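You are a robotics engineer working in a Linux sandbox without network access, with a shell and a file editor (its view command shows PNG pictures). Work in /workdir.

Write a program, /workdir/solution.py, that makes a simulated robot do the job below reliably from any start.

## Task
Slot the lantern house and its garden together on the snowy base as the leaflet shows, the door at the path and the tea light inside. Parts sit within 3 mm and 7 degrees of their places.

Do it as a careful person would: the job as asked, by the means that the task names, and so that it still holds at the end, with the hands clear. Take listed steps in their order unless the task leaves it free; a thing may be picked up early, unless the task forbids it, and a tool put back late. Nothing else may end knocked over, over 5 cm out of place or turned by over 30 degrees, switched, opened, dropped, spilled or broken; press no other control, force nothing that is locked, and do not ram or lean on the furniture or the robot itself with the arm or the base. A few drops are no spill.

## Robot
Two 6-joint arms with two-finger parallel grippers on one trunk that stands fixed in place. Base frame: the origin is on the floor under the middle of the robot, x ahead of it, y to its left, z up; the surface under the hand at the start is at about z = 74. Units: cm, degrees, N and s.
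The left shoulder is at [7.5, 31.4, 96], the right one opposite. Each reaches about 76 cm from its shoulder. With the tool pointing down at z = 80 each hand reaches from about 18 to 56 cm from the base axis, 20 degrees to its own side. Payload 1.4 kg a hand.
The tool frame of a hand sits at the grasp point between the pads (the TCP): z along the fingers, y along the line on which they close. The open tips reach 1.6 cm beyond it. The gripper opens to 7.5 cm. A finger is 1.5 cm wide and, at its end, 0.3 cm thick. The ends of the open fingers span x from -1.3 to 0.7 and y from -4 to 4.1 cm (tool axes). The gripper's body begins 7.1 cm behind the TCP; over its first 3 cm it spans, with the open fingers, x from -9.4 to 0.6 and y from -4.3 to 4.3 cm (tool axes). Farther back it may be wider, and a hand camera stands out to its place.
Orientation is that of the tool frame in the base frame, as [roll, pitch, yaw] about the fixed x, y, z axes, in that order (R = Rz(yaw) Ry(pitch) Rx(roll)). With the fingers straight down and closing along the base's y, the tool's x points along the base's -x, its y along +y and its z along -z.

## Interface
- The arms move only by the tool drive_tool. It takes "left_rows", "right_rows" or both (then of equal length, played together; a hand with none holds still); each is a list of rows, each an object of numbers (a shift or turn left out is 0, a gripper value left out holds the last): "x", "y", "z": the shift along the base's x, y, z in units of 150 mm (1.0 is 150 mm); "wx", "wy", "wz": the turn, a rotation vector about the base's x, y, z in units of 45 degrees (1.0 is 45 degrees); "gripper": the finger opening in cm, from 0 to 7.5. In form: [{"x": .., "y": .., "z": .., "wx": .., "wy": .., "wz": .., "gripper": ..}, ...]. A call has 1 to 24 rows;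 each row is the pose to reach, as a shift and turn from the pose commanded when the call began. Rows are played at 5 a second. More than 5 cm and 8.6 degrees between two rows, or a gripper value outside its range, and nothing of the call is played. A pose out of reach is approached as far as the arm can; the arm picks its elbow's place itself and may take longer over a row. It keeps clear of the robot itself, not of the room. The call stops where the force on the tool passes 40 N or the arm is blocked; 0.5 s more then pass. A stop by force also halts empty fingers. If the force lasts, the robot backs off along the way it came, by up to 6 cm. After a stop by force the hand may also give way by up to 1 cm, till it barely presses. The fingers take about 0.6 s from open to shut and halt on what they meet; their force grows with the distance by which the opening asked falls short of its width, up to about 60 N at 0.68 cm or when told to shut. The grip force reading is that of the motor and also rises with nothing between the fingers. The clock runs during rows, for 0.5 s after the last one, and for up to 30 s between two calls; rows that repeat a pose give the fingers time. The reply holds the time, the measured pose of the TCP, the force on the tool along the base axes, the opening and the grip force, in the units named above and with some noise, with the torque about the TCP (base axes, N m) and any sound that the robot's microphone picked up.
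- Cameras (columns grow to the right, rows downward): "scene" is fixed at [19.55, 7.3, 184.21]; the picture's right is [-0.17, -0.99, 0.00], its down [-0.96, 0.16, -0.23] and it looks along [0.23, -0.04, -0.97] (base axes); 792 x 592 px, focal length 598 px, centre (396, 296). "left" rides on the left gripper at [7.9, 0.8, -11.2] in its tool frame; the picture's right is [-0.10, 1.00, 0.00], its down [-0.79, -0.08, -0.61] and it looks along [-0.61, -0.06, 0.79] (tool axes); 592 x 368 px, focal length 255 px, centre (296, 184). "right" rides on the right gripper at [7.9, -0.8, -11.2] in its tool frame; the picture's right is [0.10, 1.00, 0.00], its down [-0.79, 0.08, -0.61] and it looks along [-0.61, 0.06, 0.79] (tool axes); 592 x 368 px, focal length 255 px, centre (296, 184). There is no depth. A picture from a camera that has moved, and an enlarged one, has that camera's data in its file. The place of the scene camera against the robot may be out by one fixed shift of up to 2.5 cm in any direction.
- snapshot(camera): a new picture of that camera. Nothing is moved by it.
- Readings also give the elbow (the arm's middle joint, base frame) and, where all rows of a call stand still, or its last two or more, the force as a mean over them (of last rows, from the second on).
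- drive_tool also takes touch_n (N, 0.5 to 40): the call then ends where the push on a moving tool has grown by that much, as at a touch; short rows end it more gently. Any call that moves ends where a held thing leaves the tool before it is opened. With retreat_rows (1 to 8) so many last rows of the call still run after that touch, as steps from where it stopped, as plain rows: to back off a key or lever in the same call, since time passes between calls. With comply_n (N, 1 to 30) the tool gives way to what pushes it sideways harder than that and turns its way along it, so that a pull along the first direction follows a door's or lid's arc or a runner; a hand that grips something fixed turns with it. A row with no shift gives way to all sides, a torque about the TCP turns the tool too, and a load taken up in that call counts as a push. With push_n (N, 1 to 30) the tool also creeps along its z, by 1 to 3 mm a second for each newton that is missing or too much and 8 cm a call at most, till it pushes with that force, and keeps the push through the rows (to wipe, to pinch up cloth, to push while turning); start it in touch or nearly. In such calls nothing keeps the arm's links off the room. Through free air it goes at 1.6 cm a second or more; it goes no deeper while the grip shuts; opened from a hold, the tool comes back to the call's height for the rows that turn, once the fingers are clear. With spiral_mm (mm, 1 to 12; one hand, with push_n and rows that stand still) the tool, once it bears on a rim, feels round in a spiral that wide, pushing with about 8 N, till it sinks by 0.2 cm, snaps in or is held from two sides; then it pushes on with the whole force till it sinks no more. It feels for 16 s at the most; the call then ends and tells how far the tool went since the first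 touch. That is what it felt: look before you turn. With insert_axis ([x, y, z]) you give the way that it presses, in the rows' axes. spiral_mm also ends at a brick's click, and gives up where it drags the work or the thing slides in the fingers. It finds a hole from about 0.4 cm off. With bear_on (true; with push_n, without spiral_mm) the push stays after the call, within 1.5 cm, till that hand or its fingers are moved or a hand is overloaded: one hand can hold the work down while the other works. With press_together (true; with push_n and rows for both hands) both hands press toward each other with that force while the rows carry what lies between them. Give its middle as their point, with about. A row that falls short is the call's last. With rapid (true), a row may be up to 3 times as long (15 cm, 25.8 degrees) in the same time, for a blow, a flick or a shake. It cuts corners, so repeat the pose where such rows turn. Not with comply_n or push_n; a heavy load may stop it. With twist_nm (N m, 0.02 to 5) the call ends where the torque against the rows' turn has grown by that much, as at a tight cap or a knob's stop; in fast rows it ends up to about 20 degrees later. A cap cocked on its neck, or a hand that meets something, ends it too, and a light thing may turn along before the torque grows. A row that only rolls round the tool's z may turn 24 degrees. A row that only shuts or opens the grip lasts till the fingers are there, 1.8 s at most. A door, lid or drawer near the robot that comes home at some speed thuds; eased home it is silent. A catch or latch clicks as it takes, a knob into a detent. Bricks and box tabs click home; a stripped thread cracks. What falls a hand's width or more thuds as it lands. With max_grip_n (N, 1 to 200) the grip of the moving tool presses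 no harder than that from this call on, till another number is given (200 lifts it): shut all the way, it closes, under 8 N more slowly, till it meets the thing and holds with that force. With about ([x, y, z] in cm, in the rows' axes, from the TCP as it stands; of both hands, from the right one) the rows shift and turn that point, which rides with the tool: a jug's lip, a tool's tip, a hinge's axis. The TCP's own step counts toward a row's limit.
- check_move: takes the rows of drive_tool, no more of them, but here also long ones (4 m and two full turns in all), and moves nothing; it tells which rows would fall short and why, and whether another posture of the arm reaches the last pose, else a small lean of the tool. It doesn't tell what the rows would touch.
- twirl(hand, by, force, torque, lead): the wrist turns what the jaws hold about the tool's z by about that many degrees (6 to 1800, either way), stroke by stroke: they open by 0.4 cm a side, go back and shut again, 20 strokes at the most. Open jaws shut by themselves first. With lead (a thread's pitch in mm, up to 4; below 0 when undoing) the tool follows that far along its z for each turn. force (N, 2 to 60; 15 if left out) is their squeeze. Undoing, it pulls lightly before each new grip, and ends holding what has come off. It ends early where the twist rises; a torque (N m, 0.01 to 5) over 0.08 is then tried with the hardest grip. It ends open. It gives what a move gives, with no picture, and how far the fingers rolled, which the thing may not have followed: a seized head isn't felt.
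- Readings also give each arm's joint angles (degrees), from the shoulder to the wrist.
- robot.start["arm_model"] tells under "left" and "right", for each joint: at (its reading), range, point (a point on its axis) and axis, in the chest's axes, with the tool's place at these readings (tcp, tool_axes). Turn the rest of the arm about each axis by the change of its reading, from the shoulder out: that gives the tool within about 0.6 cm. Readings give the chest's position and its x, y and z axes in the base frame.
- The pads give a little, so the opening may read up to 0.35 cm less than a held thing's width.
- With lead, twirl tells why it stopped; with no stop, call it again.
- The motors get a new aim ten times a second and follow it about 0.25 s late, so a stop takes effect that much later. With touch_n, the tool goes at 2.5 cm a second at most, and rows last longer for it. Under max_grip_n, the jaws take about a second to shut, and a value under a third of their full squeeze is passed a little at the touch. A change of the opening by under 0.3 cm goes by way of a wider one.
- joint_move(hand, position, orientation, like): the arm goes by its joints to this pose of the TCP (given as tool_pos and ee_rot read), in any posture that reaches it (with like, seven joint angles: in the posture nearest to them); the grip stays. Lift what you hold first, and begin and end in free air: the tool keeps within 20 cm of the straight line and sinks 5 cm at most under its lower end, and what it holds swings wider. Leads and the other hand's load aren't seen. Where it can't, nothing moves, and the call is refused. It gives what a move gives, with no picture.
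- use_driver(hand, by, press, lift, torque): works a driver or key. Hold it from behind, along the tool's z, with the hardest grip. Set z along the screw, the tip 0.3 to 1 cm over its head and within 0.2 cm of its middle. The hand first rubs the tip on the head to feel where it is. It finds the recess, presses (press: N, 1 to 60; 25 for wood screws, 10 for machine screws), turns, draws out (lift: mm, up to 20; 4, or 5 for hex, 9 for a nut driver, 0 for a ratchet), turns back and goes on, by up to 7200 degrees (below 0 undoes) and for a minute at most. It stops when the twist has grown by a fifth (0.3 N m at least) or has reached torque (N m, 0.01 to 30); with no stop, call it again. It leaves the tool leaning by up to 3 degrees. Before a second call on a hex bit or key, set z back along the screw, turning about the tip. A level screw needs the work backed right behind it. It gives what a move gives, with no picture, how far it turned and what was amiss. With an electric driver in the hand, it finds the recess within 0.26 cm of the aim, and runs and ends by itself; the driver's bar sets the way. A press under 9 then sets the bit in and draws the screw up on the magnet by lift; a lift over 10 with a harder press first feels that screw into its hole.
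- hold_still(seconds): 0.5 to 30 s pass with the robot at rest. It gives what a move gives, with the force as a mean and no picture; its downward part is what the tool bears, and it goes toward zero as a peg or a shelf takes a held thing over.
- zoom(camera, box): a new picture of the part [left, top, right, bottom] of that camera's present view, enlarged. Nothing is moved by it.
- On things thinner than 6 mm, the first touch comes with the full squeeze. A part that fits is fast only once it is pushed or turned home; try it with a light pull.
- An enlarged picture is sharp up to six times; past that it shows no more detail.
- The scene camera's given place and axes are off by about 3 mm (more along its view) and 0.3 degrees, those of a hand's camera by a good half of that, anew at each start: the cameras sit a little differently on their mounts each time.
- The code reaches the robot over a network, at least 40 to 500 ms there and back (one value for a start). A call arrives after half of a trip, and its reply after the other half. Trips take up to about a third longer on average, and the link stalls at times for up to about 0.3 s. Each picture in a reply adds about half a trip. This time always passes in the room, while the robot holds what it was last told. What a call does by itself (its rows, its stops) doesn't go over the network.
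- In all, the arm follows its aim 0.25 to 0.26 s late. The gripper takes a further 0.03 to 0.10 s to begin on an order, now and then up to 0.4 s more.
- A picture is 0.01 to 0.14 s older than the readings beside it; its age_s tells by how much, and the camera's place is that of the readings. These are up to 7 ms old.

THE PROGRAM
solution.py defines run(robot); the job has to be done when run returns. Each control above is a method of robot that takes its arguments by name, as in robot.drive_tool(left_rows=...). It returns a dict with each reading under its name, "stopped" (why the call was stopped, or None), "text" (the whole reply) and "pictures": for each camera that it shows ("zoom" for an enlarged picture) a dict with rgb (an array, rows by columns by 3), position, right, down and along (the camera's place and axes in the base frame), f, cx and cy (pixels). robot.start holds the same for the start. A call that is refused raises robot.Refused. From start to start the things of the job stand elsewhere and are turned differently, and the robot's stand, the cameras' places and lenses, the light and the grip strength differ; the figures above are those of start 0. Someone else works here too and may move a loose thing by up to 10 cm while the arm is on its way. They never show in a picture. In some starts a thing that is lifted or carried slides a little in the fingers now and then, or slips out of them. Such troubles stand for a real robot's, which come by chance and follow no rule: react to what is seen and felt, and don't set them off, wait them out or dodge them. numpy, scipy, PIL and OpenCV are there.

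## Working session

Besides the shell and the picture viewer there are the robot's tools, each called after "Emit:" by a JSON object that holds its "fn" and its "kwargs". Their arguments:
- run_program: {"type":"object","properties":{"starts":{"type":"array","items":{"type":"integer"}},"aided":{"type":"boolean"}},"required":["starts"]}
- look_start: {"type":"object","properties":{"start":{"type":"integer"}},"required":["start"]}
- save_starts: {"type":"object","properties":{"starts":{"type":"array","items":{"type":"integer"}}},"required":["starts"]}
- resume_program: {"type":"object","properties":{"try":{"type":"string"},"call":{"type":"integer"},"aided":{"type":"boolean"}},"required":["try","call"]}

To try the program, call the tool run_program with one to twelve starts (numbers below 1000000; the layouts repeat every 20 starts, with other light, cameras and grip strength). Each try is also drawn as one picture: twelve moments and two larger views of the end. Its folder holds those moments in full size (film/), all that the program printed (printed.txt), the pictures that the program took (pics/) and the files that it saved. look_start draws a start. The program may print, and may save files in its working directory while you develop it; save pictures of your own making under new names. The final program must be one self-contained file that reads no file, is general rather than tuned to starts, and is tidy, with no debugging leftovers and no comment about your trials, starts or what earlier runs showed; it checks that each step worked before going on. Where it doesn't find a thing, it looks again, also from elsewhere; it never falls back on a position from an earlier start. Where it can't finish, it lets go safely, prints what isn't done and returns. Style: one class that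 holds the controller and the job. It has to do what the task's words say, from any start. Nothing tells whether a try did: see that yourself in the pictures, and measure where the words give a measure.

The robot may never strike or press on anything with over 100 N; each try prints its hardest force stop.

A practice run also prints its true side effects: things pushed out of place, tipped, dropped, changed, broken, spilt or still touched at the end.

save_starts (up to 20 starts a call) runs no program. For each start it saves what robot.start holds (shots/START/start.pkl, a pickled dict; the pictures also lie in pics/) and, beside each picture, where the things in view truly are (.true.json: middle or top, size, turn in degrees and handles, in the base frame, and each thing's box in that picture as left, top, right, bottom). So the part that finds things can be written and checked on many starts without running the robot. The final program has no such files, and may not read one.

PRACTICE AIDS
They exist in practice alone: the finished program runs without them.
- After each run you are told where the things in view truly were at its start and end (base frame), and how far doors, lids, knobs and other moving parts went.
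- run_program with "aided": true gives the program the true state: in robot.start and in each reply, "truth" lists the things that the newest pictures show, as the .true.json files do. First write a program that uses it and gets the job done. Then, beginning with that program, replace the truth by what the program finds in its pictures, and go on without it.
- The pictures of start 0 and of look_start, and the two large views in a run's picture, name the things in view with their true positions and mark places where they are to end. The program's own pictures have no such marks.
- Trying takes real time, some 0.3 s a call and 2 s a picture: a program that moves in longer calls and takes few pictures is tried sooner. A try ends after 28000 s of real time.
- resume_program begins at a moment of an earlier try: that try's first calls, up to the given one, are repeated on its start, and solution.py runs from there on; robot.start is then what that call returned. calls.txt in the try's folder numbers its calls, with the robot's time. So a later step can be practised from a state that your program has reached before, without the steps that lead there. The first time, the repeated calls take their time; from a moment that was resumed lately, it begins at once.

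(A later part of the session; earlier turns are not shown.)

```bash
cd /workdir; sed -n 1,270p src/f_handling.py
```

```text
    # ---- planning

    def reach_cost(self, arm, poses, rise):
        """What it costs to reach these poses and to rise from them, by the joints' limits and the hand's tilt."""
        joints = self.joints_for(arm, np.stack([poses, raised(poses, rise)]))
        margin, stretch = joint_margin(joints).min(0), np.maximum(44 - joints[..., 2].min(0), 0) / 2
        tilt = ((180 - tilt_of(poses)) / 42) ** 2 * np.where(poses[..., 2, 0] > 0, 2, 1)
        return np.where(margin > 3, 10 / np.maximum(margin, 3) + stretch + tilt, NO_WAY)

    def reach_costs(self, poses, rise):
        return np.array([self.reach_cost(arm, poses, rise) for arm in self.arms])

    def surroundings(self, item):
        return [other for other in self.landmarks() + [self.leaflet, self.trunk] if other is not item]

    def room_cost(self, poses, opening, others):
        """What it costs to have an open hand at these poses, by how near it comes to the others."""
        body, *fingers = self.hand_bodies(self.arms[0], poses, opening)
        wide, gap = self.room([body], others), self.room(fingers, others)
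        cost = 6 * np.maximum(1.3 - wide, 0) ** 2 + 2 * np.maximum(1 - gap, 0) ** 2
        return np.where(np.minimum(wide, gap) > 0.1, cost, NO_WAY)

    def with_room(self, item, costs, poses, openings, enough=40):
        """Adds the cost of the room to each arm's costs, from the cheapest on till enough are possible."""
        least, room = costs.min(0).ravel(), np.full(costs[0].size, NO_WAY)
        poses, openings = poses.reshape(-1, 4, 4), np.broadcast_to(openings, costs[0].shape).ravel()
        rank = least.reshape(-1, costs.shape[-1]).argsort(0).argsort(0).ravel()
        order = np.argsort(least + 2 * rank)[:min((least < NO_WAY).sum(), 800)]
        for first in range(0, len(order), 80):
            some = order[first:first + 80]
            room[some] = self.room_cost(poses[some], openings[some], self.surroundings(item))
            if (room < NO_WAY).sum() >= enough:
                break
        return costs + room.reshape(costs[0].shape)

    def holds_at(self, item, grasps, pose):
        """The grasps, with what each costs each arm where the item lies at this pose."""
        picks = raised(pose @ grasps.pose, 0.25 * grasps.low)
        return grasps, self.with_room(item, grasps.cost + self.reach_costs(picks, 3), picks, grasps.opening, 200)

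    def holds_now(self, item, grasps):
        holder = self.holder(item)
        if holder is None:
            return self.holds_at(item, grasps, world(item))
        return (np.rec.array([(inv(item.pose), holder.width, holder.width + LET_GO, 0, False)], GRASP),
                np.array([[0.0 if arm is holder else NO_WAY] for arm in self.arms]))

    def seat_costs(self, step, grasps, costs, enough=40):
        """The step's goals, and the cost of reaching them for each arm, goal and grasp."""
        goals = world(self.frames[step.on]) @ step.seats
        puts = goals[:, None] @ grasps.pose
        costs = costs[..., None, :] + self.reach_costs(puts, step.entry + 1.5)
        return goals, self.with_room(self.parts[step.name], costs, puts, grasps.width + LET_GO, enough)

    def onward_costs(self, step, grasps):
        """What the step costs each arm once it holds the part with each of the grasps."""
        return self.seat_costs(step, grasps, grasps.cost, 200)[1].min(1)

    def plan(self, step, holds):
        """The cheapest way to do the step with one of these holds; it costs NO_WAY or more if there is none."""
        goals, costs = self.seat_costs(step, *holds)
        hand, goal, grasp = np.unravel_index(costs.argmin(), costs.shape)
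        return Record(cost=costs.min(), step=step, arm=self.arms[hand], grasp=holds[0][grasp], goal=goals[goal])

    def free_spots(self, item, keep_clear=NO_POINTS):
        """Level places on the board or the table with room round them, the handiest first."""
        spots = np.mgrid[-27:16:3, -45:40:3, :1].reshape(3, -1).T.astype(float)
        radius = norm(np.sort(item.shape.size)[1:]) / 2
        taken = np.vstack([apply(world(other), other.shape.skin) for other in self.found() if other is not item]
                          + [RACK_POINTS, keep_clear])
        room = KDTree(taken[:, :2]).query(spots[:, :2])[0] - radius
        level = abs((abs(spots[:, :2]) - BOARD_HALF).max(1)) > radius
        ahead = apply(inv(self.trunk.pose), spots)
        good = (room > 1.5) & level & ~self.over_base(spots) & (ahead[:, 0] > 21 + radius)
        good &= inside(spots, SAFE_GROUND, radius) & self.on_table(spots)
        order = np.argsort(norm(ahead[:, :2] - (34, 0), axis=1) / 6 - np.minimum(room, 5))
        return spots[order[good[order]], :2]

    def cheapest_at(self, poses, grasps, costs):
        """For each pose of an item, the least cost of reaching it with one of the grasps that the costs allow."""
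        totals = [np.full(len(poses), NO_WAY)]
        for arm, own in zip(self.arms, costs):
            for grasp in cheapest(own, 60):
                hands = poses @ grasps.pose[grasp]
                sunk = lowest(self.hand_bodies(arm, hands, grasps.opening[grasp])) < ground(poses[:, :3, 3])
                totals.append(own[grasp] + self.reach_cost(arm, hands, 3) + NO_WAY * sunk)
        return np.min(totals, 0)

    def plan_halt(self, item, holds, onward=None, keep_clear=NO_POINTS):
        """A way to set the item down in its rack or at a free spot, from which the onward step can be done."""
        if item.flat:
            return self.plan(step(item.name, item.rack, ALONG, 0.8, on='board'), holds)
        leans = not item.parent and apart(world(item), settled(item))[1] > 12
        poses = np.array([lying(item, spot, yaw, rest) for spot in self.free_spots(item, keep_clear)[:60:2]
                          for rest in item.rests + [item.pose] * int(leans) for yaw in range(0, 360, 30)]).reshape(-1, 4, 4)
        costs, best = self.cheapest_at(poses, *holds), Record(cost=NO_WAY)
        if onward:
            costs += self.cheapest_at(poses, item.grasps, self.onward_costs(onward, item.grasps))
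        for count, index in enumerate(cheapest(costs, 300)):
            if costs[index] + count / 20 >= best.cost:
                break
            way = self.plan(step(item.name, poses[index], [0], 0.2, on='board'), holds)
            if onward and way.cost < best.cost:
                way.cost += self.plan(onward, self.holds_at(item, item.grasps, way.goal)).cost
            best = cheaper(best, way)
        return best

    def plan_halts(self, item, holds):
        """A way to stand the item upright at a free spot, or to a halt from which that can be done."""
        places = [lying(item, spot, 0, item.rests[0]) for spot in self.free_spots(item)[:40:4]]
        if not places:
            return Record(cost=NO_WAY)
        stand = step(item.name, np.array(places), ALL_ROUND[::2], 0.2, on='board')
        way = self.plan(stand, holds) if tilt_of(world(item)) > 45 else Record(cost=NO_WAY)
        return way if way.cost < NO_WAY else self.plan_halt(item, holds, stand)

    def meeting_cost(self, arm, poses):
        """What it costs to have the hand here and to back off; the camera should have the board in view."""
        costs = np.maximum(self.reach_cost(arm, poses, 0), self.reach_cost(arm, poses @ shift(z=-6), 0))
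        return costs + 6 * np.maximum((poses @ arm.camera.pose)[..., 2, 2] + 0.7, 0)

    def meeting_poses(self, item):
        """Many poses of the item in the free air between the hands."""
        places = apply(self.trunk.pose, RANDOM.uniform(*MEETING_PLACE, (2500, 3)))
        turns = Rotation.from_quat(RANDOM.normal(size=(len(places), 4))).as_rotvec(degrees=True)
        poses = from_vector(np.c_[places, turns]) @ shift(*-item.shape.centre)
        return poses[self.room([(item.shape, poses)], self.surroundings(item)) > 2.5]

    def return_costs(self, arm, item, gives, onward):
        """What it would cost the arm to pass the item on from each of the gives to a usual grasp with these onward costs."""
        poses = self.meeting_poses(item)
        taking = onward + self.meeting_cost(self.other(arm), poses[:, None] @ item.grasps.pose)
        some = np.argsort(taking.min(1))[:300]
        return np.array([(taking[some] + self.meeting_cost(arm, poses[some] @ give.pose)[:, None]
                          + self.passing_cost(give, item.grasps)).min() for give in gives])

    def plan_handover(self, item, holds, takes, onward):
        """A way to pass the item to the other hand, for which each of the takes has these onward costs."""
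        poses, best = self.meeting_poses(item), Record(cost=NO_WAY)
        others, backs = self.surroundings(item), shift(z=np.array([0, -2.5, -6]))
        for giver, giving, taking in zip(self.arms, holds[1], onward[::-1]):
            some = cheapest(taking, 60)
            if not len(some) or giving.min() >= NO_WAY:
                continue
            taking, some = taking[some] + self.meeting_cost(self.other(giver), poses[:, None] @ takes.pose[some]), takes[some]
            for index in cheapest(giving, 12):
                give = holds[0][index]
                costs = taking + giving[index] + self.meeting_cost(giver, poses @ give.pose)[:, None]
                costs += self.passing_cost(give, some)
                for pose, take in zip(*np.unravel_index(cheapest(costs.ravel(), 20), costs.shape)):
                    hands = poses[pose] @ np.concatenate([give.pose @ backs, some.pose[take] @ backs])
                    if costs[pose, take] < best.cost and self.room(self.hand_bodies(giver, hands, 7.5), others).min() > 1.5:
                        best = Record(cost=costs[pose, take], step=None, arm=giver, grasp=give, goal=poses[pose], take=some[take])
        return best

    def passing_cost(self, give, takes):
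        """What it costs to bring one hand to each of the takes while the other holds on, and to take that one away."""
        aloft, arm, gaps = shift(z=100), self.arms[0], []
        for out, back in ((0, 0), (0, 2.5), (0, 6), (2.5, 0)):
            giver = [thing('hand', *body) for body in self.hand_bodies(arm, aloft @ give.pose @ shift(z=-out), give.width + 0.5)]
            gaps.append(self.room(self.hand_bodies(arm, aloft @ takes.pose @ shift(z=-back), takes.width + WIDE), giver))
        gap = np.min(gaps, 0)
        return np.where(gap > 0.3, 3 * np.maximum(1.5 - gap, 0) ** 2, NO_WAY)

    def plan_route(self, goal):
        """The way to do a step, or else the first leg of a way round, by halts or by the other hand."""
        item = self.parts[goal.name]
        for grasps in (item.grasps, item.all_grasps):
            holds = self.holds_now(item, grasps)
            way = self.plan(goal, holds)
            if way.cost > (20 if item.flat else 8) and not in_rack(item):
                way = cheaper(way, self.plan_halt(item, holds, goal))
            if not item.flat and way.cost >= NO_WAY:
                way = self.plan_halts(item, holds)
            if way.cost < NO_WAY:
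                return way
        onward = self.onward_costs(goal, item.grasps)
        way = self.plan_handover(item, holds, item.grasps, onward)
        if way.cost >= NO_WAY:
            spare = item.all_grasps[~item.all_grasps.low]
            back = [self.return_costs(arm, item, spare, costs) for arm, costs in zip(self.arms, onward[::-1])]
            costs = spare.cost + np.minimum(back, 30) + RANDOM.uniform(0, 4, (2, len(spare)))
            way = self.plan_handover(item, holds, spare, costs)
        return way

    def rehearse(self, pose):
        """The cost of the whole building with the base at this pose, and the things that it would shut in."""
        before, total, shut_in = [(item, item.pose, item.parent) for item in self.parts.values()], 0, []
        self.base.pose = pose
        for each in STEPS:
            item = self.parts[each.name]
            holds = self.holds_now(item, item.grasps)
            cost = self.plan(each, holds).cost
            if cost > 8 and not item.flat:
                shut_in += [item] * bool(holds[1].min() >= NO_WAY)
                cost = min(cost, self.onward_costs(each, item.grasps).min() + 4)
            total += min(cost, 30)
            item.pose, item.parent = each.seats[0], self.frames[each.on]
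        for item, pose, parent in before:
            item.pose, item.parent = pose, parent
        return total, shut_in

    def base_costs(self, poses):
        """How hard the building is to reach with the base at each of these poses."""
        total = np.zeros(len(poses))
        for each in STEPS[1:]:
            item, costs = self.parts[each.name], []
            seats = (poses if each.on == 'base' else poses @ ROOF_SEAT)[:, None] @ each.seats
            for arm in self.arms:
                picks = item.grasps.cost + (self.reach_cost(arm, item.pose @ item.grasps.pose, 3) if item.flat else 0)
                some = np.argsort(picks)[:10]
                puts = self.reach_cost(arm, seats[:, :, None] @ item.grasps.pose[some], each.entry + 1.5)
                costs.append((puts + picks[some]).min((1, 2)))
            total += np.minimum(np.min(costs, 0), 30)
        return total

    def sweeps(self, path, points):
        """Whether the base comes too near to the points along this path."""
        gaps = (abs(apply(inv(path), points)[..., :2]) - self.base.shape.high[:2]).max(2).min(1)
        return gaps.min() < min(1.0, gaps[0] - 0.05) or gaps[-1] < 1.0

    def plan_asides(self, items, path):
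        """Ways to move the items clear of the base along this path."""
        swept = np.vstack([apply(path, self.base.shape.skin * grow).reshape(-1, 3) for grow in (1, (1.25, 1.35, 1))])
        return [self.plan_halt(item, self.holds_now(item, item.all_grasps), keep_clear=swept) for item in items]

    def plan_base(self):
        """Where the base is best built on, how to carry it there, and how to move things out of the way first."""
        grid = np.mgrid[-8:5:2, -6:5:2, 0:360:15].reshape(3, -1)
        goals = planar(grid[0], grid[1], BASE_HEIGHT, grid[2])
        slots = apply(goals, [(x, y, 0) for x, y, _ in SLOTS.values()])
        ahead = apply(inv(self.trunk.pose) @ goals, self.base.shape.corners)[..., 0].min(1)
        goals = goals[(abs(slots[..., 0]).max(1) < BOARD_HALF[0] - 1) & (ahead > 22)]
        distance, angle = apart(self.base.pose, goals)
        efforts, (limit, shut_in), trials = 2 + distance / 15 + angle / 120, self.rehearse(self.base.pose), 0
        best, grasps = Record(arm=None, path=self.base.pose[None], asides=[], shut_in=shut_in), self.base.grasps
        fixed = np.vstack([RACK_POINTS] + [corners_of(item) for item in self.found() if in_rack(item)])
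        for guess, effort, goal in sorted(zip(self.base_costs(goals) + efforts, efforts, goals), key=lambda trial: trial[0]):
            if guess >= limit or trials >= (8 if limit < 40 else 20):
                break
            path = between(self.base.pose, goal, np.linspace(0, 1, 13))
            if self.sweeps(path, fixed):
                continue
            blocking = [item for item in self.loose_things() if item is not self.base and self.sweeps(path, corners_of(item))]
            reach = (grasps.cost + self.reach_costs(path[:, None] @ grasps.pose, 3).max(1)) / 2 + 3 * len(blocking) + effort
            if guess + reach.min() - effort >= limit:
                continue
            (cost, shut_in), trials = self.rehearse(goal), trials + 1
            for hand, index in zip(*np.unravel_index(cheapest(reach.ravel(), 20), reach.shape)):
                hands, others = path @ grasps.pose[index], self.surroundings(self.base)
                if cost + reach[hand, index] < limit and self.room_cost(hands, grasps.opening[index], others).max() < NO_WAY:
                    asides = self.plan_asides(blocking, path)
                    if all(aside.cost < NO_WAY for aside in asides):
                        limit = cost + reach[hand, index]
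                        best = Record(arm=self.arms[hand], grasp=grasps[index], path=path, asides=asides, shut_in=shut_in)
                    break
        best.asides += [aside for aside in self.plan_asides(best.shut_in, best.path) if aside.cost < NO_WAY]
        return best

    # ---- handling

    def settle(self, arm, goal):
        """Makes up for the hand's miss of a pose. It arrives from above, so the joints rub as in the descent to come."""
        if beyond(goal, arm.tool.pose, *FAR_OFF):
            raise InterruptedError(f'the {arm.hand} hand is far from where it has to be')
        start = self.aim(arm)
        aim = tidy(goal @ inv(arm.tool.pose) @ start)
        way = [between(start, raised(aim, 0.7), row_shares(start, raised(aim, 0.7), 1.0, 3)), raised(aim, [0.7, 0.35, 0])]
        self.play(arm, self.within_limits(arm, np.concatenate(way)))
```

```bash
cd /workdir; sed -n 271,530p src/f_handling.py
```

```text
    def feel_to(self, arm, goal, step=0.4):
        """Shifts the hand to the goal's place unless it touches something; each leg makes up for the drift so far.
        Returns the distance left."""
        start, end, stops = arm.tool.pose[:3, 3], goal[:3, 3], 0
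        for place in [*np.linspace(start, end, int(norm(end - start) / 2) + 2)[1:], end, end]:
            before = arm.tool.pose[:3, 3]
            stopped = self.move(arm, shift(*(place - before)) @ self.aim(arm), step, touch_n=TOUCH)
            left, moved = norm(arm.tool.pose[:3, 3] - [end, before], axis=1)
            stops += bool(stopped)
            if left < 0.15 or stopped and (moved < 0.15 or stops == 3):
                break
        return left

    def touch_down(self, arm, depth):
        self.move(arm, raised(self.aim(arm), -depth), 0.2, touch_n=TOUCH)

    def rise(self, arm, height):
        self.move(arm, raised(self.aim(arm), height), 0.6)

    def grip(self, arm, item, grasp):
        """Brings the open fingers round the item, which may be in the other hand, and closes them on it."""
        giver, pick = self.holder(item), world(item) @ grasp.pose
        up = np.array([0, 0, 1]) - pick[2, 1] * pick[:3, 1]
        back = -pick[:3, 2] if giver or norm(up) < 0.7 else up / norm(up)
        height = ((corners_of(item) - apply(pick, [(0, 0, FINGERTIP)])) @ back).max() + 0.8
        opening, firmness = grasp.width + WIDE if giver else grasp.opening, FULL_FORCE if item is self.base else GRIP_FORCE

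        def over(distance):
            return shift(*back * distance) @ world(item) @ grasp.pose

        shun(item, grasp)  # till it has worked
        self.travel(arm, over(height + 5), alone=not giver)
        self.set_fingers(arm, opening)
        self.check(arm, [item], corners_of(item))
        self.travel(arm, over(height + 1), alone=not giver)
        self.move(arm, over(height))
        for _ in range(4):
            self.check(arm, [item], corners_of(item) if item is not self.base else apply(over(0), 3 * AROUND))
            miss = to_vector(inv(over(height)) @ arm.tool.pose)
            if abs(miss[1]) < 0.07 and norm(miss[:3]) < 0.2 and norm(miss[3:]) < 1.2:
                break
            self.settle(arm, over(height))
        if self.feel_to(arm, over(0)) < np.clip(0.4 * height - 0.3, 0.35, 0.7):
            if grasp.low:
                self.touch_down(arm, 0.5)
            self.look(arm, [item], apply(over(0), 3 * AROUND))
            self.set_fingers(arm, 0, firmness)
            if max(grasp.width - 0.45, 0.1) < arm.gap < grasp.width + 0.2:
                pads = shift(z=1.2)
                slide = to_vector(inv(arm.tool.pose @ pads) @ over(0) @ pads) * [1, 0, 1, 0, 1, 0]
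                item.pose, item.parent = tidy(pads @ from_vector(slide) @ inv(pads) @ inv(grasp.pose)), arm.tool
                arm.load, arm.width, arm.origin = item, grasp.width, giver.origin if giver else arm.tool.pose
                shun(item, grasp, -3)
                return
            self.set_fingers(arm, opening)
        self.move(arm, over(height))
        item.lead = 0.0
        raise InterruptedError(f'the fingers missed the {item.name}')

    def take(self, arm, item, grasp):
        """Grips the item and lifts it clear. On the base it may bind in a slot, and then the base would come along."""
        on_base = self.over_base(middle(item)[None])[0]
        self.grip(arm, item, grasp)
        start = arm.tool.pose
        free = self.feel_to(arm, raised(start, LIFT), 0.3) < 0.6
        if free and on_base:
            clear = raised(start, max(STEP_OF[item.name].entry + 1, LIFT))
            free = self.has_stayed(arm, self.base) and self.feel_to(arm, clear, 0.3) < 0.6
        if not free:
            self.feel_to(arm, start, 0.3)
            self.let_go(arm, None)
            shun(item, grasp)
            lose(item)
            raise InterruptedError(f'the {item.name} did not come free')

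    def let_go(self, arm, parent):
        item, arm.load = arm.load, None
        item.parent, item.pose = parent, tidy(inv(world(parent)) @ world(item) if parent else world(item))
        self.set_fingers(arm, arm.width + LET_GO)
        self.rise(arm, max(corners_of(item)[:, 2].max() + 1.2 - apply(arm.tool.pose, [(0, 0, FINGERTIP)])[0, 2], 1.0))

    def hand_over(self, way):
        giver, taker, item = way.arm, self.other(way.arm), way.arm.load
        self.travel(giver, way.goal @ inv(item.pose))
        self.check(giver, [item], corners_of(item))
        self.grip(taker, item, way.take)
        giver.load = None
        self.set_fingers(giver, giver.width + LET_GO)
        self.move(giver, self.aim(giver) @ shift(z=-6), 0.6)
        self.park(giver)

    def stand_off(self, arm, pose):
        """The sideways shift that gives the hand and its load a wide berth on their way down to this pose."""
        shifts = shift(*np.r_[[(0, 0)], ellipse(0, 0, 2, 2, 8)].T)
        poses = (shifts[:, None] @ raised(pose, np.arange(0, 12, 1.5))).reshape(-1, 4, 4)
        room = self.room(self.moving_bodies(arm, poses), self.surroundings(arm.load)).reshape(len(shifts), -1).min(1)
        costs = self.reach_cost(arm, shifts @ pose, 0) / 20 + 0.2 * norm(shifts[:, :3, 3], axis=1) - np.minimum(room, BERTH)
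        return shifts[costs.argmin()]

    def put(self, way):
        """Lines the held part up over its seat, lowers it home and lets it go.
        A part that binds deep in a long slot is let go there, so that it can slide home."""
        arm, item, step, on = way.arm, way.arm.load, way.step, self.frames[way.step.on]
        seat, height, watcher = inv(world(on)) @ way.goal, step.entry + 0.45, self.other(arm)
        names = () if on is self.board else dict.fromkeys((step.on, 'base', *step.supports))
        supports = [self.parts[name] for name in names]

        def over(level, offset=(0, 0)):
            return raised(world(on) @ seat @ shift(*offset), level) @ inv(item.pose)

        def scene():
            return np.vstack([corners_of(item), apply(world(on) @ seat, item.shape.corners)])

        aside = self.stand_off(arm, over(height + 1.5))
        self.travel(arm, aside @ over(height + 6))
        self.check(arm, supports + [item], scene())
        self.travel(arm, aside @ over(height + 1.5))
        self.watch(watcher, item, raised(world(on) @ seat, height / 2))
        for offset in FUMBLES:
            self.move(arm, over(height + 0.5))
            for _ in range(5):
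                self.check(arm, supports, scene())
                self.look(watcher, [item], scene())
                miss = to_vector(inv(over(height, offset) @ item.pose) @ world(item))
                if norm(miss[:2]) < 0.06 and abs(miss[2]) < 0.2 and norm(miss[3:]) < 1.0:
                    break
                self.settle(arm, over(height, offset))
            if beyond(over(height, offset), arm.tool.pose, 0.8, 4):
                break
            if self.feel_to(arm, over(0.25, offset)) < 0.2:
                self.feel_to(arm, over(-step.press, offset), 0.12)
            short = arm.tool.pose[2, 3] - over(0)[2, 3]
            if short < max(np.clip(step.entry - 0.25, 0.3, 0.75), step.entry / 2 - 0.8):
                item.pose = inv(arm.tool.pose) @ raised(world(on) @ seat, max(short, 0))
                self.let_go(arm, None if on is self.board else on)
                item.pose = seat
                if on is self.board and not in_rack(item):
                    item.pose = settled(item)
                self.look(arm, supports + [item], corners_of(item))
                self.look(watcher, (supports if on.parent else []) + [item], corners_of(item))
                return
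            self.rise(arm, over(height)[2, 3] - arm.tool.pose[2, 3])
        raise InterruptedError(f'the {item.name} did not go in')

    def deliver(self, item, way):
        if not way.arm.load:
            self.take(way.arm, item, way.grasp)
        if way.step:
            self.put(way)
        else:
            self.hand_over(way)

    def carry_base(self, way):
        """Carries the base by its ring, well clear of the board, which it would else drag along."""
        arm = way.arm
        self.grip(arm, self.base, way.grasp)
        start, goal = world(self.base), way.path[-1]
        hands = between(start, goal, row_shares(start, goal, 0.8, 3)) @ inv(self.base.pose)
        self.rise(arm, LIFT + 0.7)
        self.play(arm, self.within_limits(arm, raised(hands, LIFT + 0.7)))
        self.settle(arm, raised(hands[-1], LIFT / 2))
        self.touch_down(arm, LIFT)
        self.let_go(arm, None)
        self.level_base()
        self.rise(arm, 5)
        self.check(arm, [self.base], corners_of(self.base))

    def put_back(self, arm):
        """Lowers what the hand holds where it was taken, till it rests."""
        self.travel(arm, raised(arm.origin, 3))
        self.touch_down(arm, lowest(self.moving_bodies(arm, arm.tool.pose[None]))[0] - TABLE_Z)
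        self.let_go(arm, None)

    # ---- the job

    def undone(self):
        return [each for each in STEPS if not self.seated(self.parts[each.name])]

    def place_base(self):
        """Moves one thing out of the base's way, or the base to where both hands can work on it, if that is needed."""
        way = self.plan_base()
        if way.asides:
            self.deliver(self.parts[way.asides[0].step.name], way.asides[0])
        elif way.arm:
            self.carry_base(way)
        else:
            self.base_placed = True

    def judge(self, item):
        """Reviews a part that has just been let go, with what carries it and what rides on it."""
        item.placings += 1
        for each in STEPS:
            other = self.parts[each.name]
            if other is item or other.parent is item or each.name == STEP_OF[item.name].on:
                self.review(other, min(each.snug + 0.04 * max(other.placings - 1, 0), each.leeway))
                if missing(other):
                    lose(other)

    def inspect(self):
        """Looks with both hands whether the roof, which only rests on the house, has stayed in its place."""
        roof = self.parts['roof']
        for arm in self.arms:
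            self.park(self.other(arm))
            self.watch(arm, roof, world(roof))
            self.check(arm, [self.base, roof, self.parts['chimney']], corners_of(roof))

    def advance(self):
        """One leg of the work: with what a hand holds, or else with the base, or else with the next part."""
        held, undone = [STEP_OF[arm.load.name] for arm in self.arms if arm.load], self.undone()
        step, placing = (held + undone)[0], not (self.base_placed or held) and len(undone) == len(STEPS)
        item = self.parts[step.name]
        for needed in self.parts.values() if placing else (self.base, self.frames[step.on], item):
            if not needed.known:
                raise InterruptedError(f'the {needed.name} was not found')
        if placing:
            self.place_base()
            return
        way = self.plan_route(step) if step is undone[0] else self.plan_halt(item, self.holds_now(item, item.grasps))
        if way.cost >= NO_WAY:
            if not self.holder(item):
                lose(item)
            raise InterruptedError(f'no hand can bring the {item.name} to its place')
        self.deliver(item, way)
        if way.step is step:
            self.judge(item)

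    def build(self):
        """Does the steps in their order. After any trouble, and at the end, it looks round before it goes on."""
        self.get_ready()
        tries, outlooks = Counter(), 4
        while outlooks or self.undone():
            tries[len(self.undone())] += 1
            if max(tries.values()) > PATIENCE:
                raise InterruptedError('there was no headway')
            try:
                if outlooks:
                    self.survey(outlooks)
                    if not self.undone():
                        self.inspect()
                    outlooks = 0
                else:
                    self.advance()
                    outlooks = 0 if self.undone() else 4
            except (InterruptedError, self.robot.Refused) as trouble:
                print(f'{trouble}; looking round')
                outlooks = max(outlooks, 2)

    def finish(self):
        """Sets down what a hand still holds, and takes both hands clear."""
        for arm in self.laden_first():
            try:
                if arm.load:
                    self.put_back(arm)
                self.park(arm)
            except (InterruptedError, self.robot.Refused) as trouble:
                print(trouble)
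```

```bash
cd /workdir; cp -r src src_v11; awk 'length>120{print FILENAME":"FNR":"length": "$0}' src/*.py; cat dev/ed.py; grep -n "wrap(" dev/hooks.py | head
```

```text
src/b_models.py:20:125:                          for i, row in enumerate(hull.neighbors) for k, j in enumerate(row) if i < j and face[i] != face[j]])
src/b_models.py:72:126:     corners, normals, colours = map(np.vstack, zip(*[(s.triangles, s.planes[s.face, :3], s.colours[s.face]) for s in solids]))
src/b_models.py:165:123:             points = [(np.clip(x, -4.7, 4.7), s * y, ROOF_RIDGE - y + rise) for x, y in corners for rise in (-0.01, 0.005)]
src/b_models.py:194:124:                  + [paint(rectangle(x - size / 2, x + size / 2, y - 0.32, y + 0.32), SLOT) for x, y, size in SLOTS.values()]
src/b_models.py:264:122:         distance[near] = np.maximum(distance[near], np.min([piece.max(0) for piece in np.split(beyond, model.starts)], 0))
src/c_vision.py:78:123:         return (x[some] > low[0]) & (x[some] < high[0]) & (y[some] > low[1]) & (y[some] < high[1]) & (depth[some] > low[2])
src/c_vision.py:145:121:     depth, owner, dim, lit = (a.reshape((4, len(rows)) + a.shape[1:]) for a in cast(view, things, beside.reshape(-1, 2)))
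src/c_vision.py:416:129:     clue = Record(camera=view.camera, screens=view.screens, f=view.f * scale, centre=(view.centre - middle_pixel) * scale + half)
src/c_vision.py:420:122:     depth, owner, expected, _ = (a.reshape(grid.shape[:2] + a.shape[1:]) for a in cast(clue, things, grid.reshape(-1, 2)))
src/c_vision.py:425:122:     clue.depth, clue.odds = np.where(shown, depth, 0), [ndimage.gaussian_filter(odds, (0, blur, blur)) for blur in (0, 2)]
src/c_vision.py:435:130:         x, y, z = relative[:, :3].transpose(1, 0, 2).astype(np.float32) @ np.c_[points, np.ones(len(points))].T.astype(np.float32)
src/c_vision.py:437:129:         column, row = ((at + clue.f * a / z).clip(0, len(clue.depth) - 1).astype(np.int16) for at, a in zip(clue.centre, (x, y)))
src/c_vision.py:445:122:     """A few poses near the spot, in any turn, in which the item covers what has its colours and keeps above the floor."""
src/c_vision.py:448:122:     rocks = from_vector(RANDOM.normal(size=(count, 6)) * RANDOM.choice([3, 12, 40, 200], (count, 1)) * [0, 0, 0, 1, 1, 0])
src/c_vision.py:464:125:         tries = poses[np.argsort(-merits)[:keep], None] @ (centre @ from_vector(steps) @ inv(centre)).reshape(keep, -1, 4, 4)
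src/d_job.py:27:124:     return grasps([(0, 0, z, 0)] + [(side * x, 0, z, 0.5 * x) for x in offsets for side in (1, -1)], ALONG, TILTS, PLY, 1.4)
src/d_job.py:68:126:     return [grasp for headings, width, cost in ((ALONG, 2.6, 0), (ACROSS, 2.2, 0.5)) for heading in headings for tilt in tilts
src/d_job.py:70:122:             for grasp in grasps([(x, 0, 2.3, cost), (x, 0, 3.35, cost + 1)], [0], [tilt], width, 1.8, turn('z', heading))]
src/d_job.py:83:128:     tight = [(pose, width, width + TIGHT, cost + 4, low) for pose, width, opening, cost, low in more if opening > width + TIGHT]
src/d_job.py:138:124:         (0, 3.3, 0, 6.6, 0), (1.6, 3.3, 0, 6.6, 0.3), (3.1, 3.8, 0, 5.6, 0.6), (4.3, 3.8, 0, 5.6, 1), (0, 0.22, 90, 4.8, 2))
src/d_job.py:142:134:                              edge_grasps((0, 1.15, 90, 4.8, 0), (0, 3.4, 90, 3.8, 0.5), (0, 5.6, 90, 2.8, 1), (0, 0.22, 90, 2.4, 2))),
src/d_job.py:147:121:              'fence': (fence_shape(), [TAN], plate_grasps(2.2, 1.2) + grasps([(0, 0, 2.2, 3)], ACROSS, TILTS, 6.68, 1.4),
src/d_job.py:149:122:     return [part(name, model, colours, usual, edges + rim_grasps(UPRIGHT, model.skin, ALL_ROUND[::2]), [FLAT, UPRIGHT], 6)
src/d_job.py:158:139:     slopes = turned(rim_grasps(eave, apply(eave, np.mgrid[-4.7:4.8:0.47, :1, -1.45:1.5:0.58].reshape(3, -1).T), range(90, 271, 30)), ALONG)
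src/d_job.py:162:133:                    for grasp in low_grasps(inv(resting(chimney_shape(), side)), headings, TILTS[1::2] + (47,), 3.85, 1.8, 4)], ALONG)
src/d_job.py:164:133:         part('base', base_shape(), [WHITE], low_grasps(shift(y=RING_Y), ALL_ROUND, TILTS[1:], 4.3, 2.0), [], [UPRIGHT], 0, twin=180),
src/d_job.py:167:124:              chimney_grasps((-140, 140, 180)) + chimney_grasps((-40, 40, 47, 52), -0.5) + ends, [UPRIGHT] + sides, twin=90),
src/e_control.py:147:126:             stopped = self.call(arm, [dict(zip(('x', 'y', 'z', 'wx', 'wy', 'wz'), row)) for row in steps.tolist()], **options)
src/e_control.py:160:128:         return self.play(arm, self.within_limits(arm, between(start, goal, row_shares(start, goal, step, 3 * step))), **options)
src/e_control.py:360:122:         """A close look that must find the first of the loose things where it was, and the seated ones in their places."""
src/e_control.py:436:129:                 if self.look(arm, [item], corners_of(item)) and item.share > FOUND - 0.02 * ease and item.amount > 47 - 2 * ease:
src/e_control.py:482:122:         item.pose, item.parent = (step.seats[misses.argmin()] if item.flat else pose, on) if fits else (world(item), None)
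src/e_control.py:491:127:                 if self.look(arm, [item], corners_of(item)) and (missing(item) or self.seated(item) and not self.review(item)):
src/f_handling.py:96:124:                           for rest in item.rests + [item.pose] * int(leans) for yaw in range(0, 360, 30)]).reshape(-1, 4, 4)
src/f_handling.py:131:125:         """What it would cost the arm to pass the item on from each of the gives to a usual grasp with these onward costs."""
src/f_handling.py:146:126:             taking, some = taking[some] + self.meeting_cost(self.other(giver), poses[:, None] @ takes.pose[some]), takes[some]
src/f_handling.py:153:124:                     if costs[pose, take] < best.cost and self.room(self.hand_bodies(giver, hands, 7.5), others).min() > 1.5:
src/f_handling.py:154:130:                         best = Record(cost=costs[pose, take], step=None, arm=giver, grasp=give, goal=poses[pose], take=some[take])
src/f_handling.py:161:129:             giver = [thing('hand', *body) for body in self.hand_bodies(arm, aloft @ give.pose @ shift(z=-out), give.width + 0.5)]
src/f_handling.py:162:121:             gaps.append(self.room(self.hand_bodies(arm, aloft @ takes.pose @ shift(z=-back), takes.width + WIDE), giver))
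src/f_handling.py:239:125:         for guess, effort, goal in sorted(zip(self.base_costs(goals) + efforts, efforts, goals), key=lambda trial: trial[0]):
src/f_handling.py:245:126:             blocking = [item for item in self.loose_things() if item is not self.base and self.sweeps(path, corners_of(item))]
src/f_handling.py:246:124:             reach = (grasps.cost + self.reach_costs(path[:, None] @ grasps.pose, 3).max(1)) / 2 + 3 * len(blocking) + effort
src/f_handling.py:252:125:                 if cost + reach[hand, index] < limit and self.room_cost(hands, grasps.opening[index], others).max() < NO_WAY:
src/f_handling.py:256:122:                         best = Record(arm=self.arms[hand], grasp=grasps[index], path=path, asides=asides, shut_in=shut_in)
src/f_handling.py:264:121:         """Makes up for the hand's miss of a pose. It arrives from above, so the joints rub as in the descent to come."""
src/f_handling.py:269:122:         way = [between(start, raised(aim, 0.7), row_shares(start, raised(aim, 0.7), 1.0, 3)), raised(aim, [0.7, 0.35, 0])]
src/f_handling.py:297:123:         opening, firmness = grasp.width + WIDE if giver else grasp.opening, FULL_FORCE if item is self.base else GRIP_FORCE
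src/f_handling.py:368:124:         costs = self.reach_cost(arm, shifts @ pose, 0) / 20 + 0.2 * norm(shifts[:, :3, 3], axis=1) - np.minimum(room, BERTH)
def edit(p,pairs):
    p='/workdir/src/'+p if '/' not in p else p
    s=open(p).read()
    for a,b in pairs:
        assert a in s,(p,a)
        s=s.replace(a,b,1)
    open(p,'w').write(s)
def block(p,a,b,new):
    p='/workdir/src/'+p if '/' not in p else p
    s=open(p).read(); i=s.index(a); j=s.index(b,i) if b else len(s)
    open(p,'w').write(s[:i]+new+s[j:])
92:    return 'err %s yaw %.1f/%.1f tilt %.1f/%s'%(c-P[i],yaw_of(world(item)),wrap(t['yaw']-yaw_of(BOARD['pose'])),tilt_of(world(item)),t['tilt'])
172:        log('FINAL',st.name,Q[i],'yaw %.0f tilt %s'%(wrap(L[i]['yaw']-B0[0]['yaw']-yaw_of(seat)),L[i]['tilt']))
```

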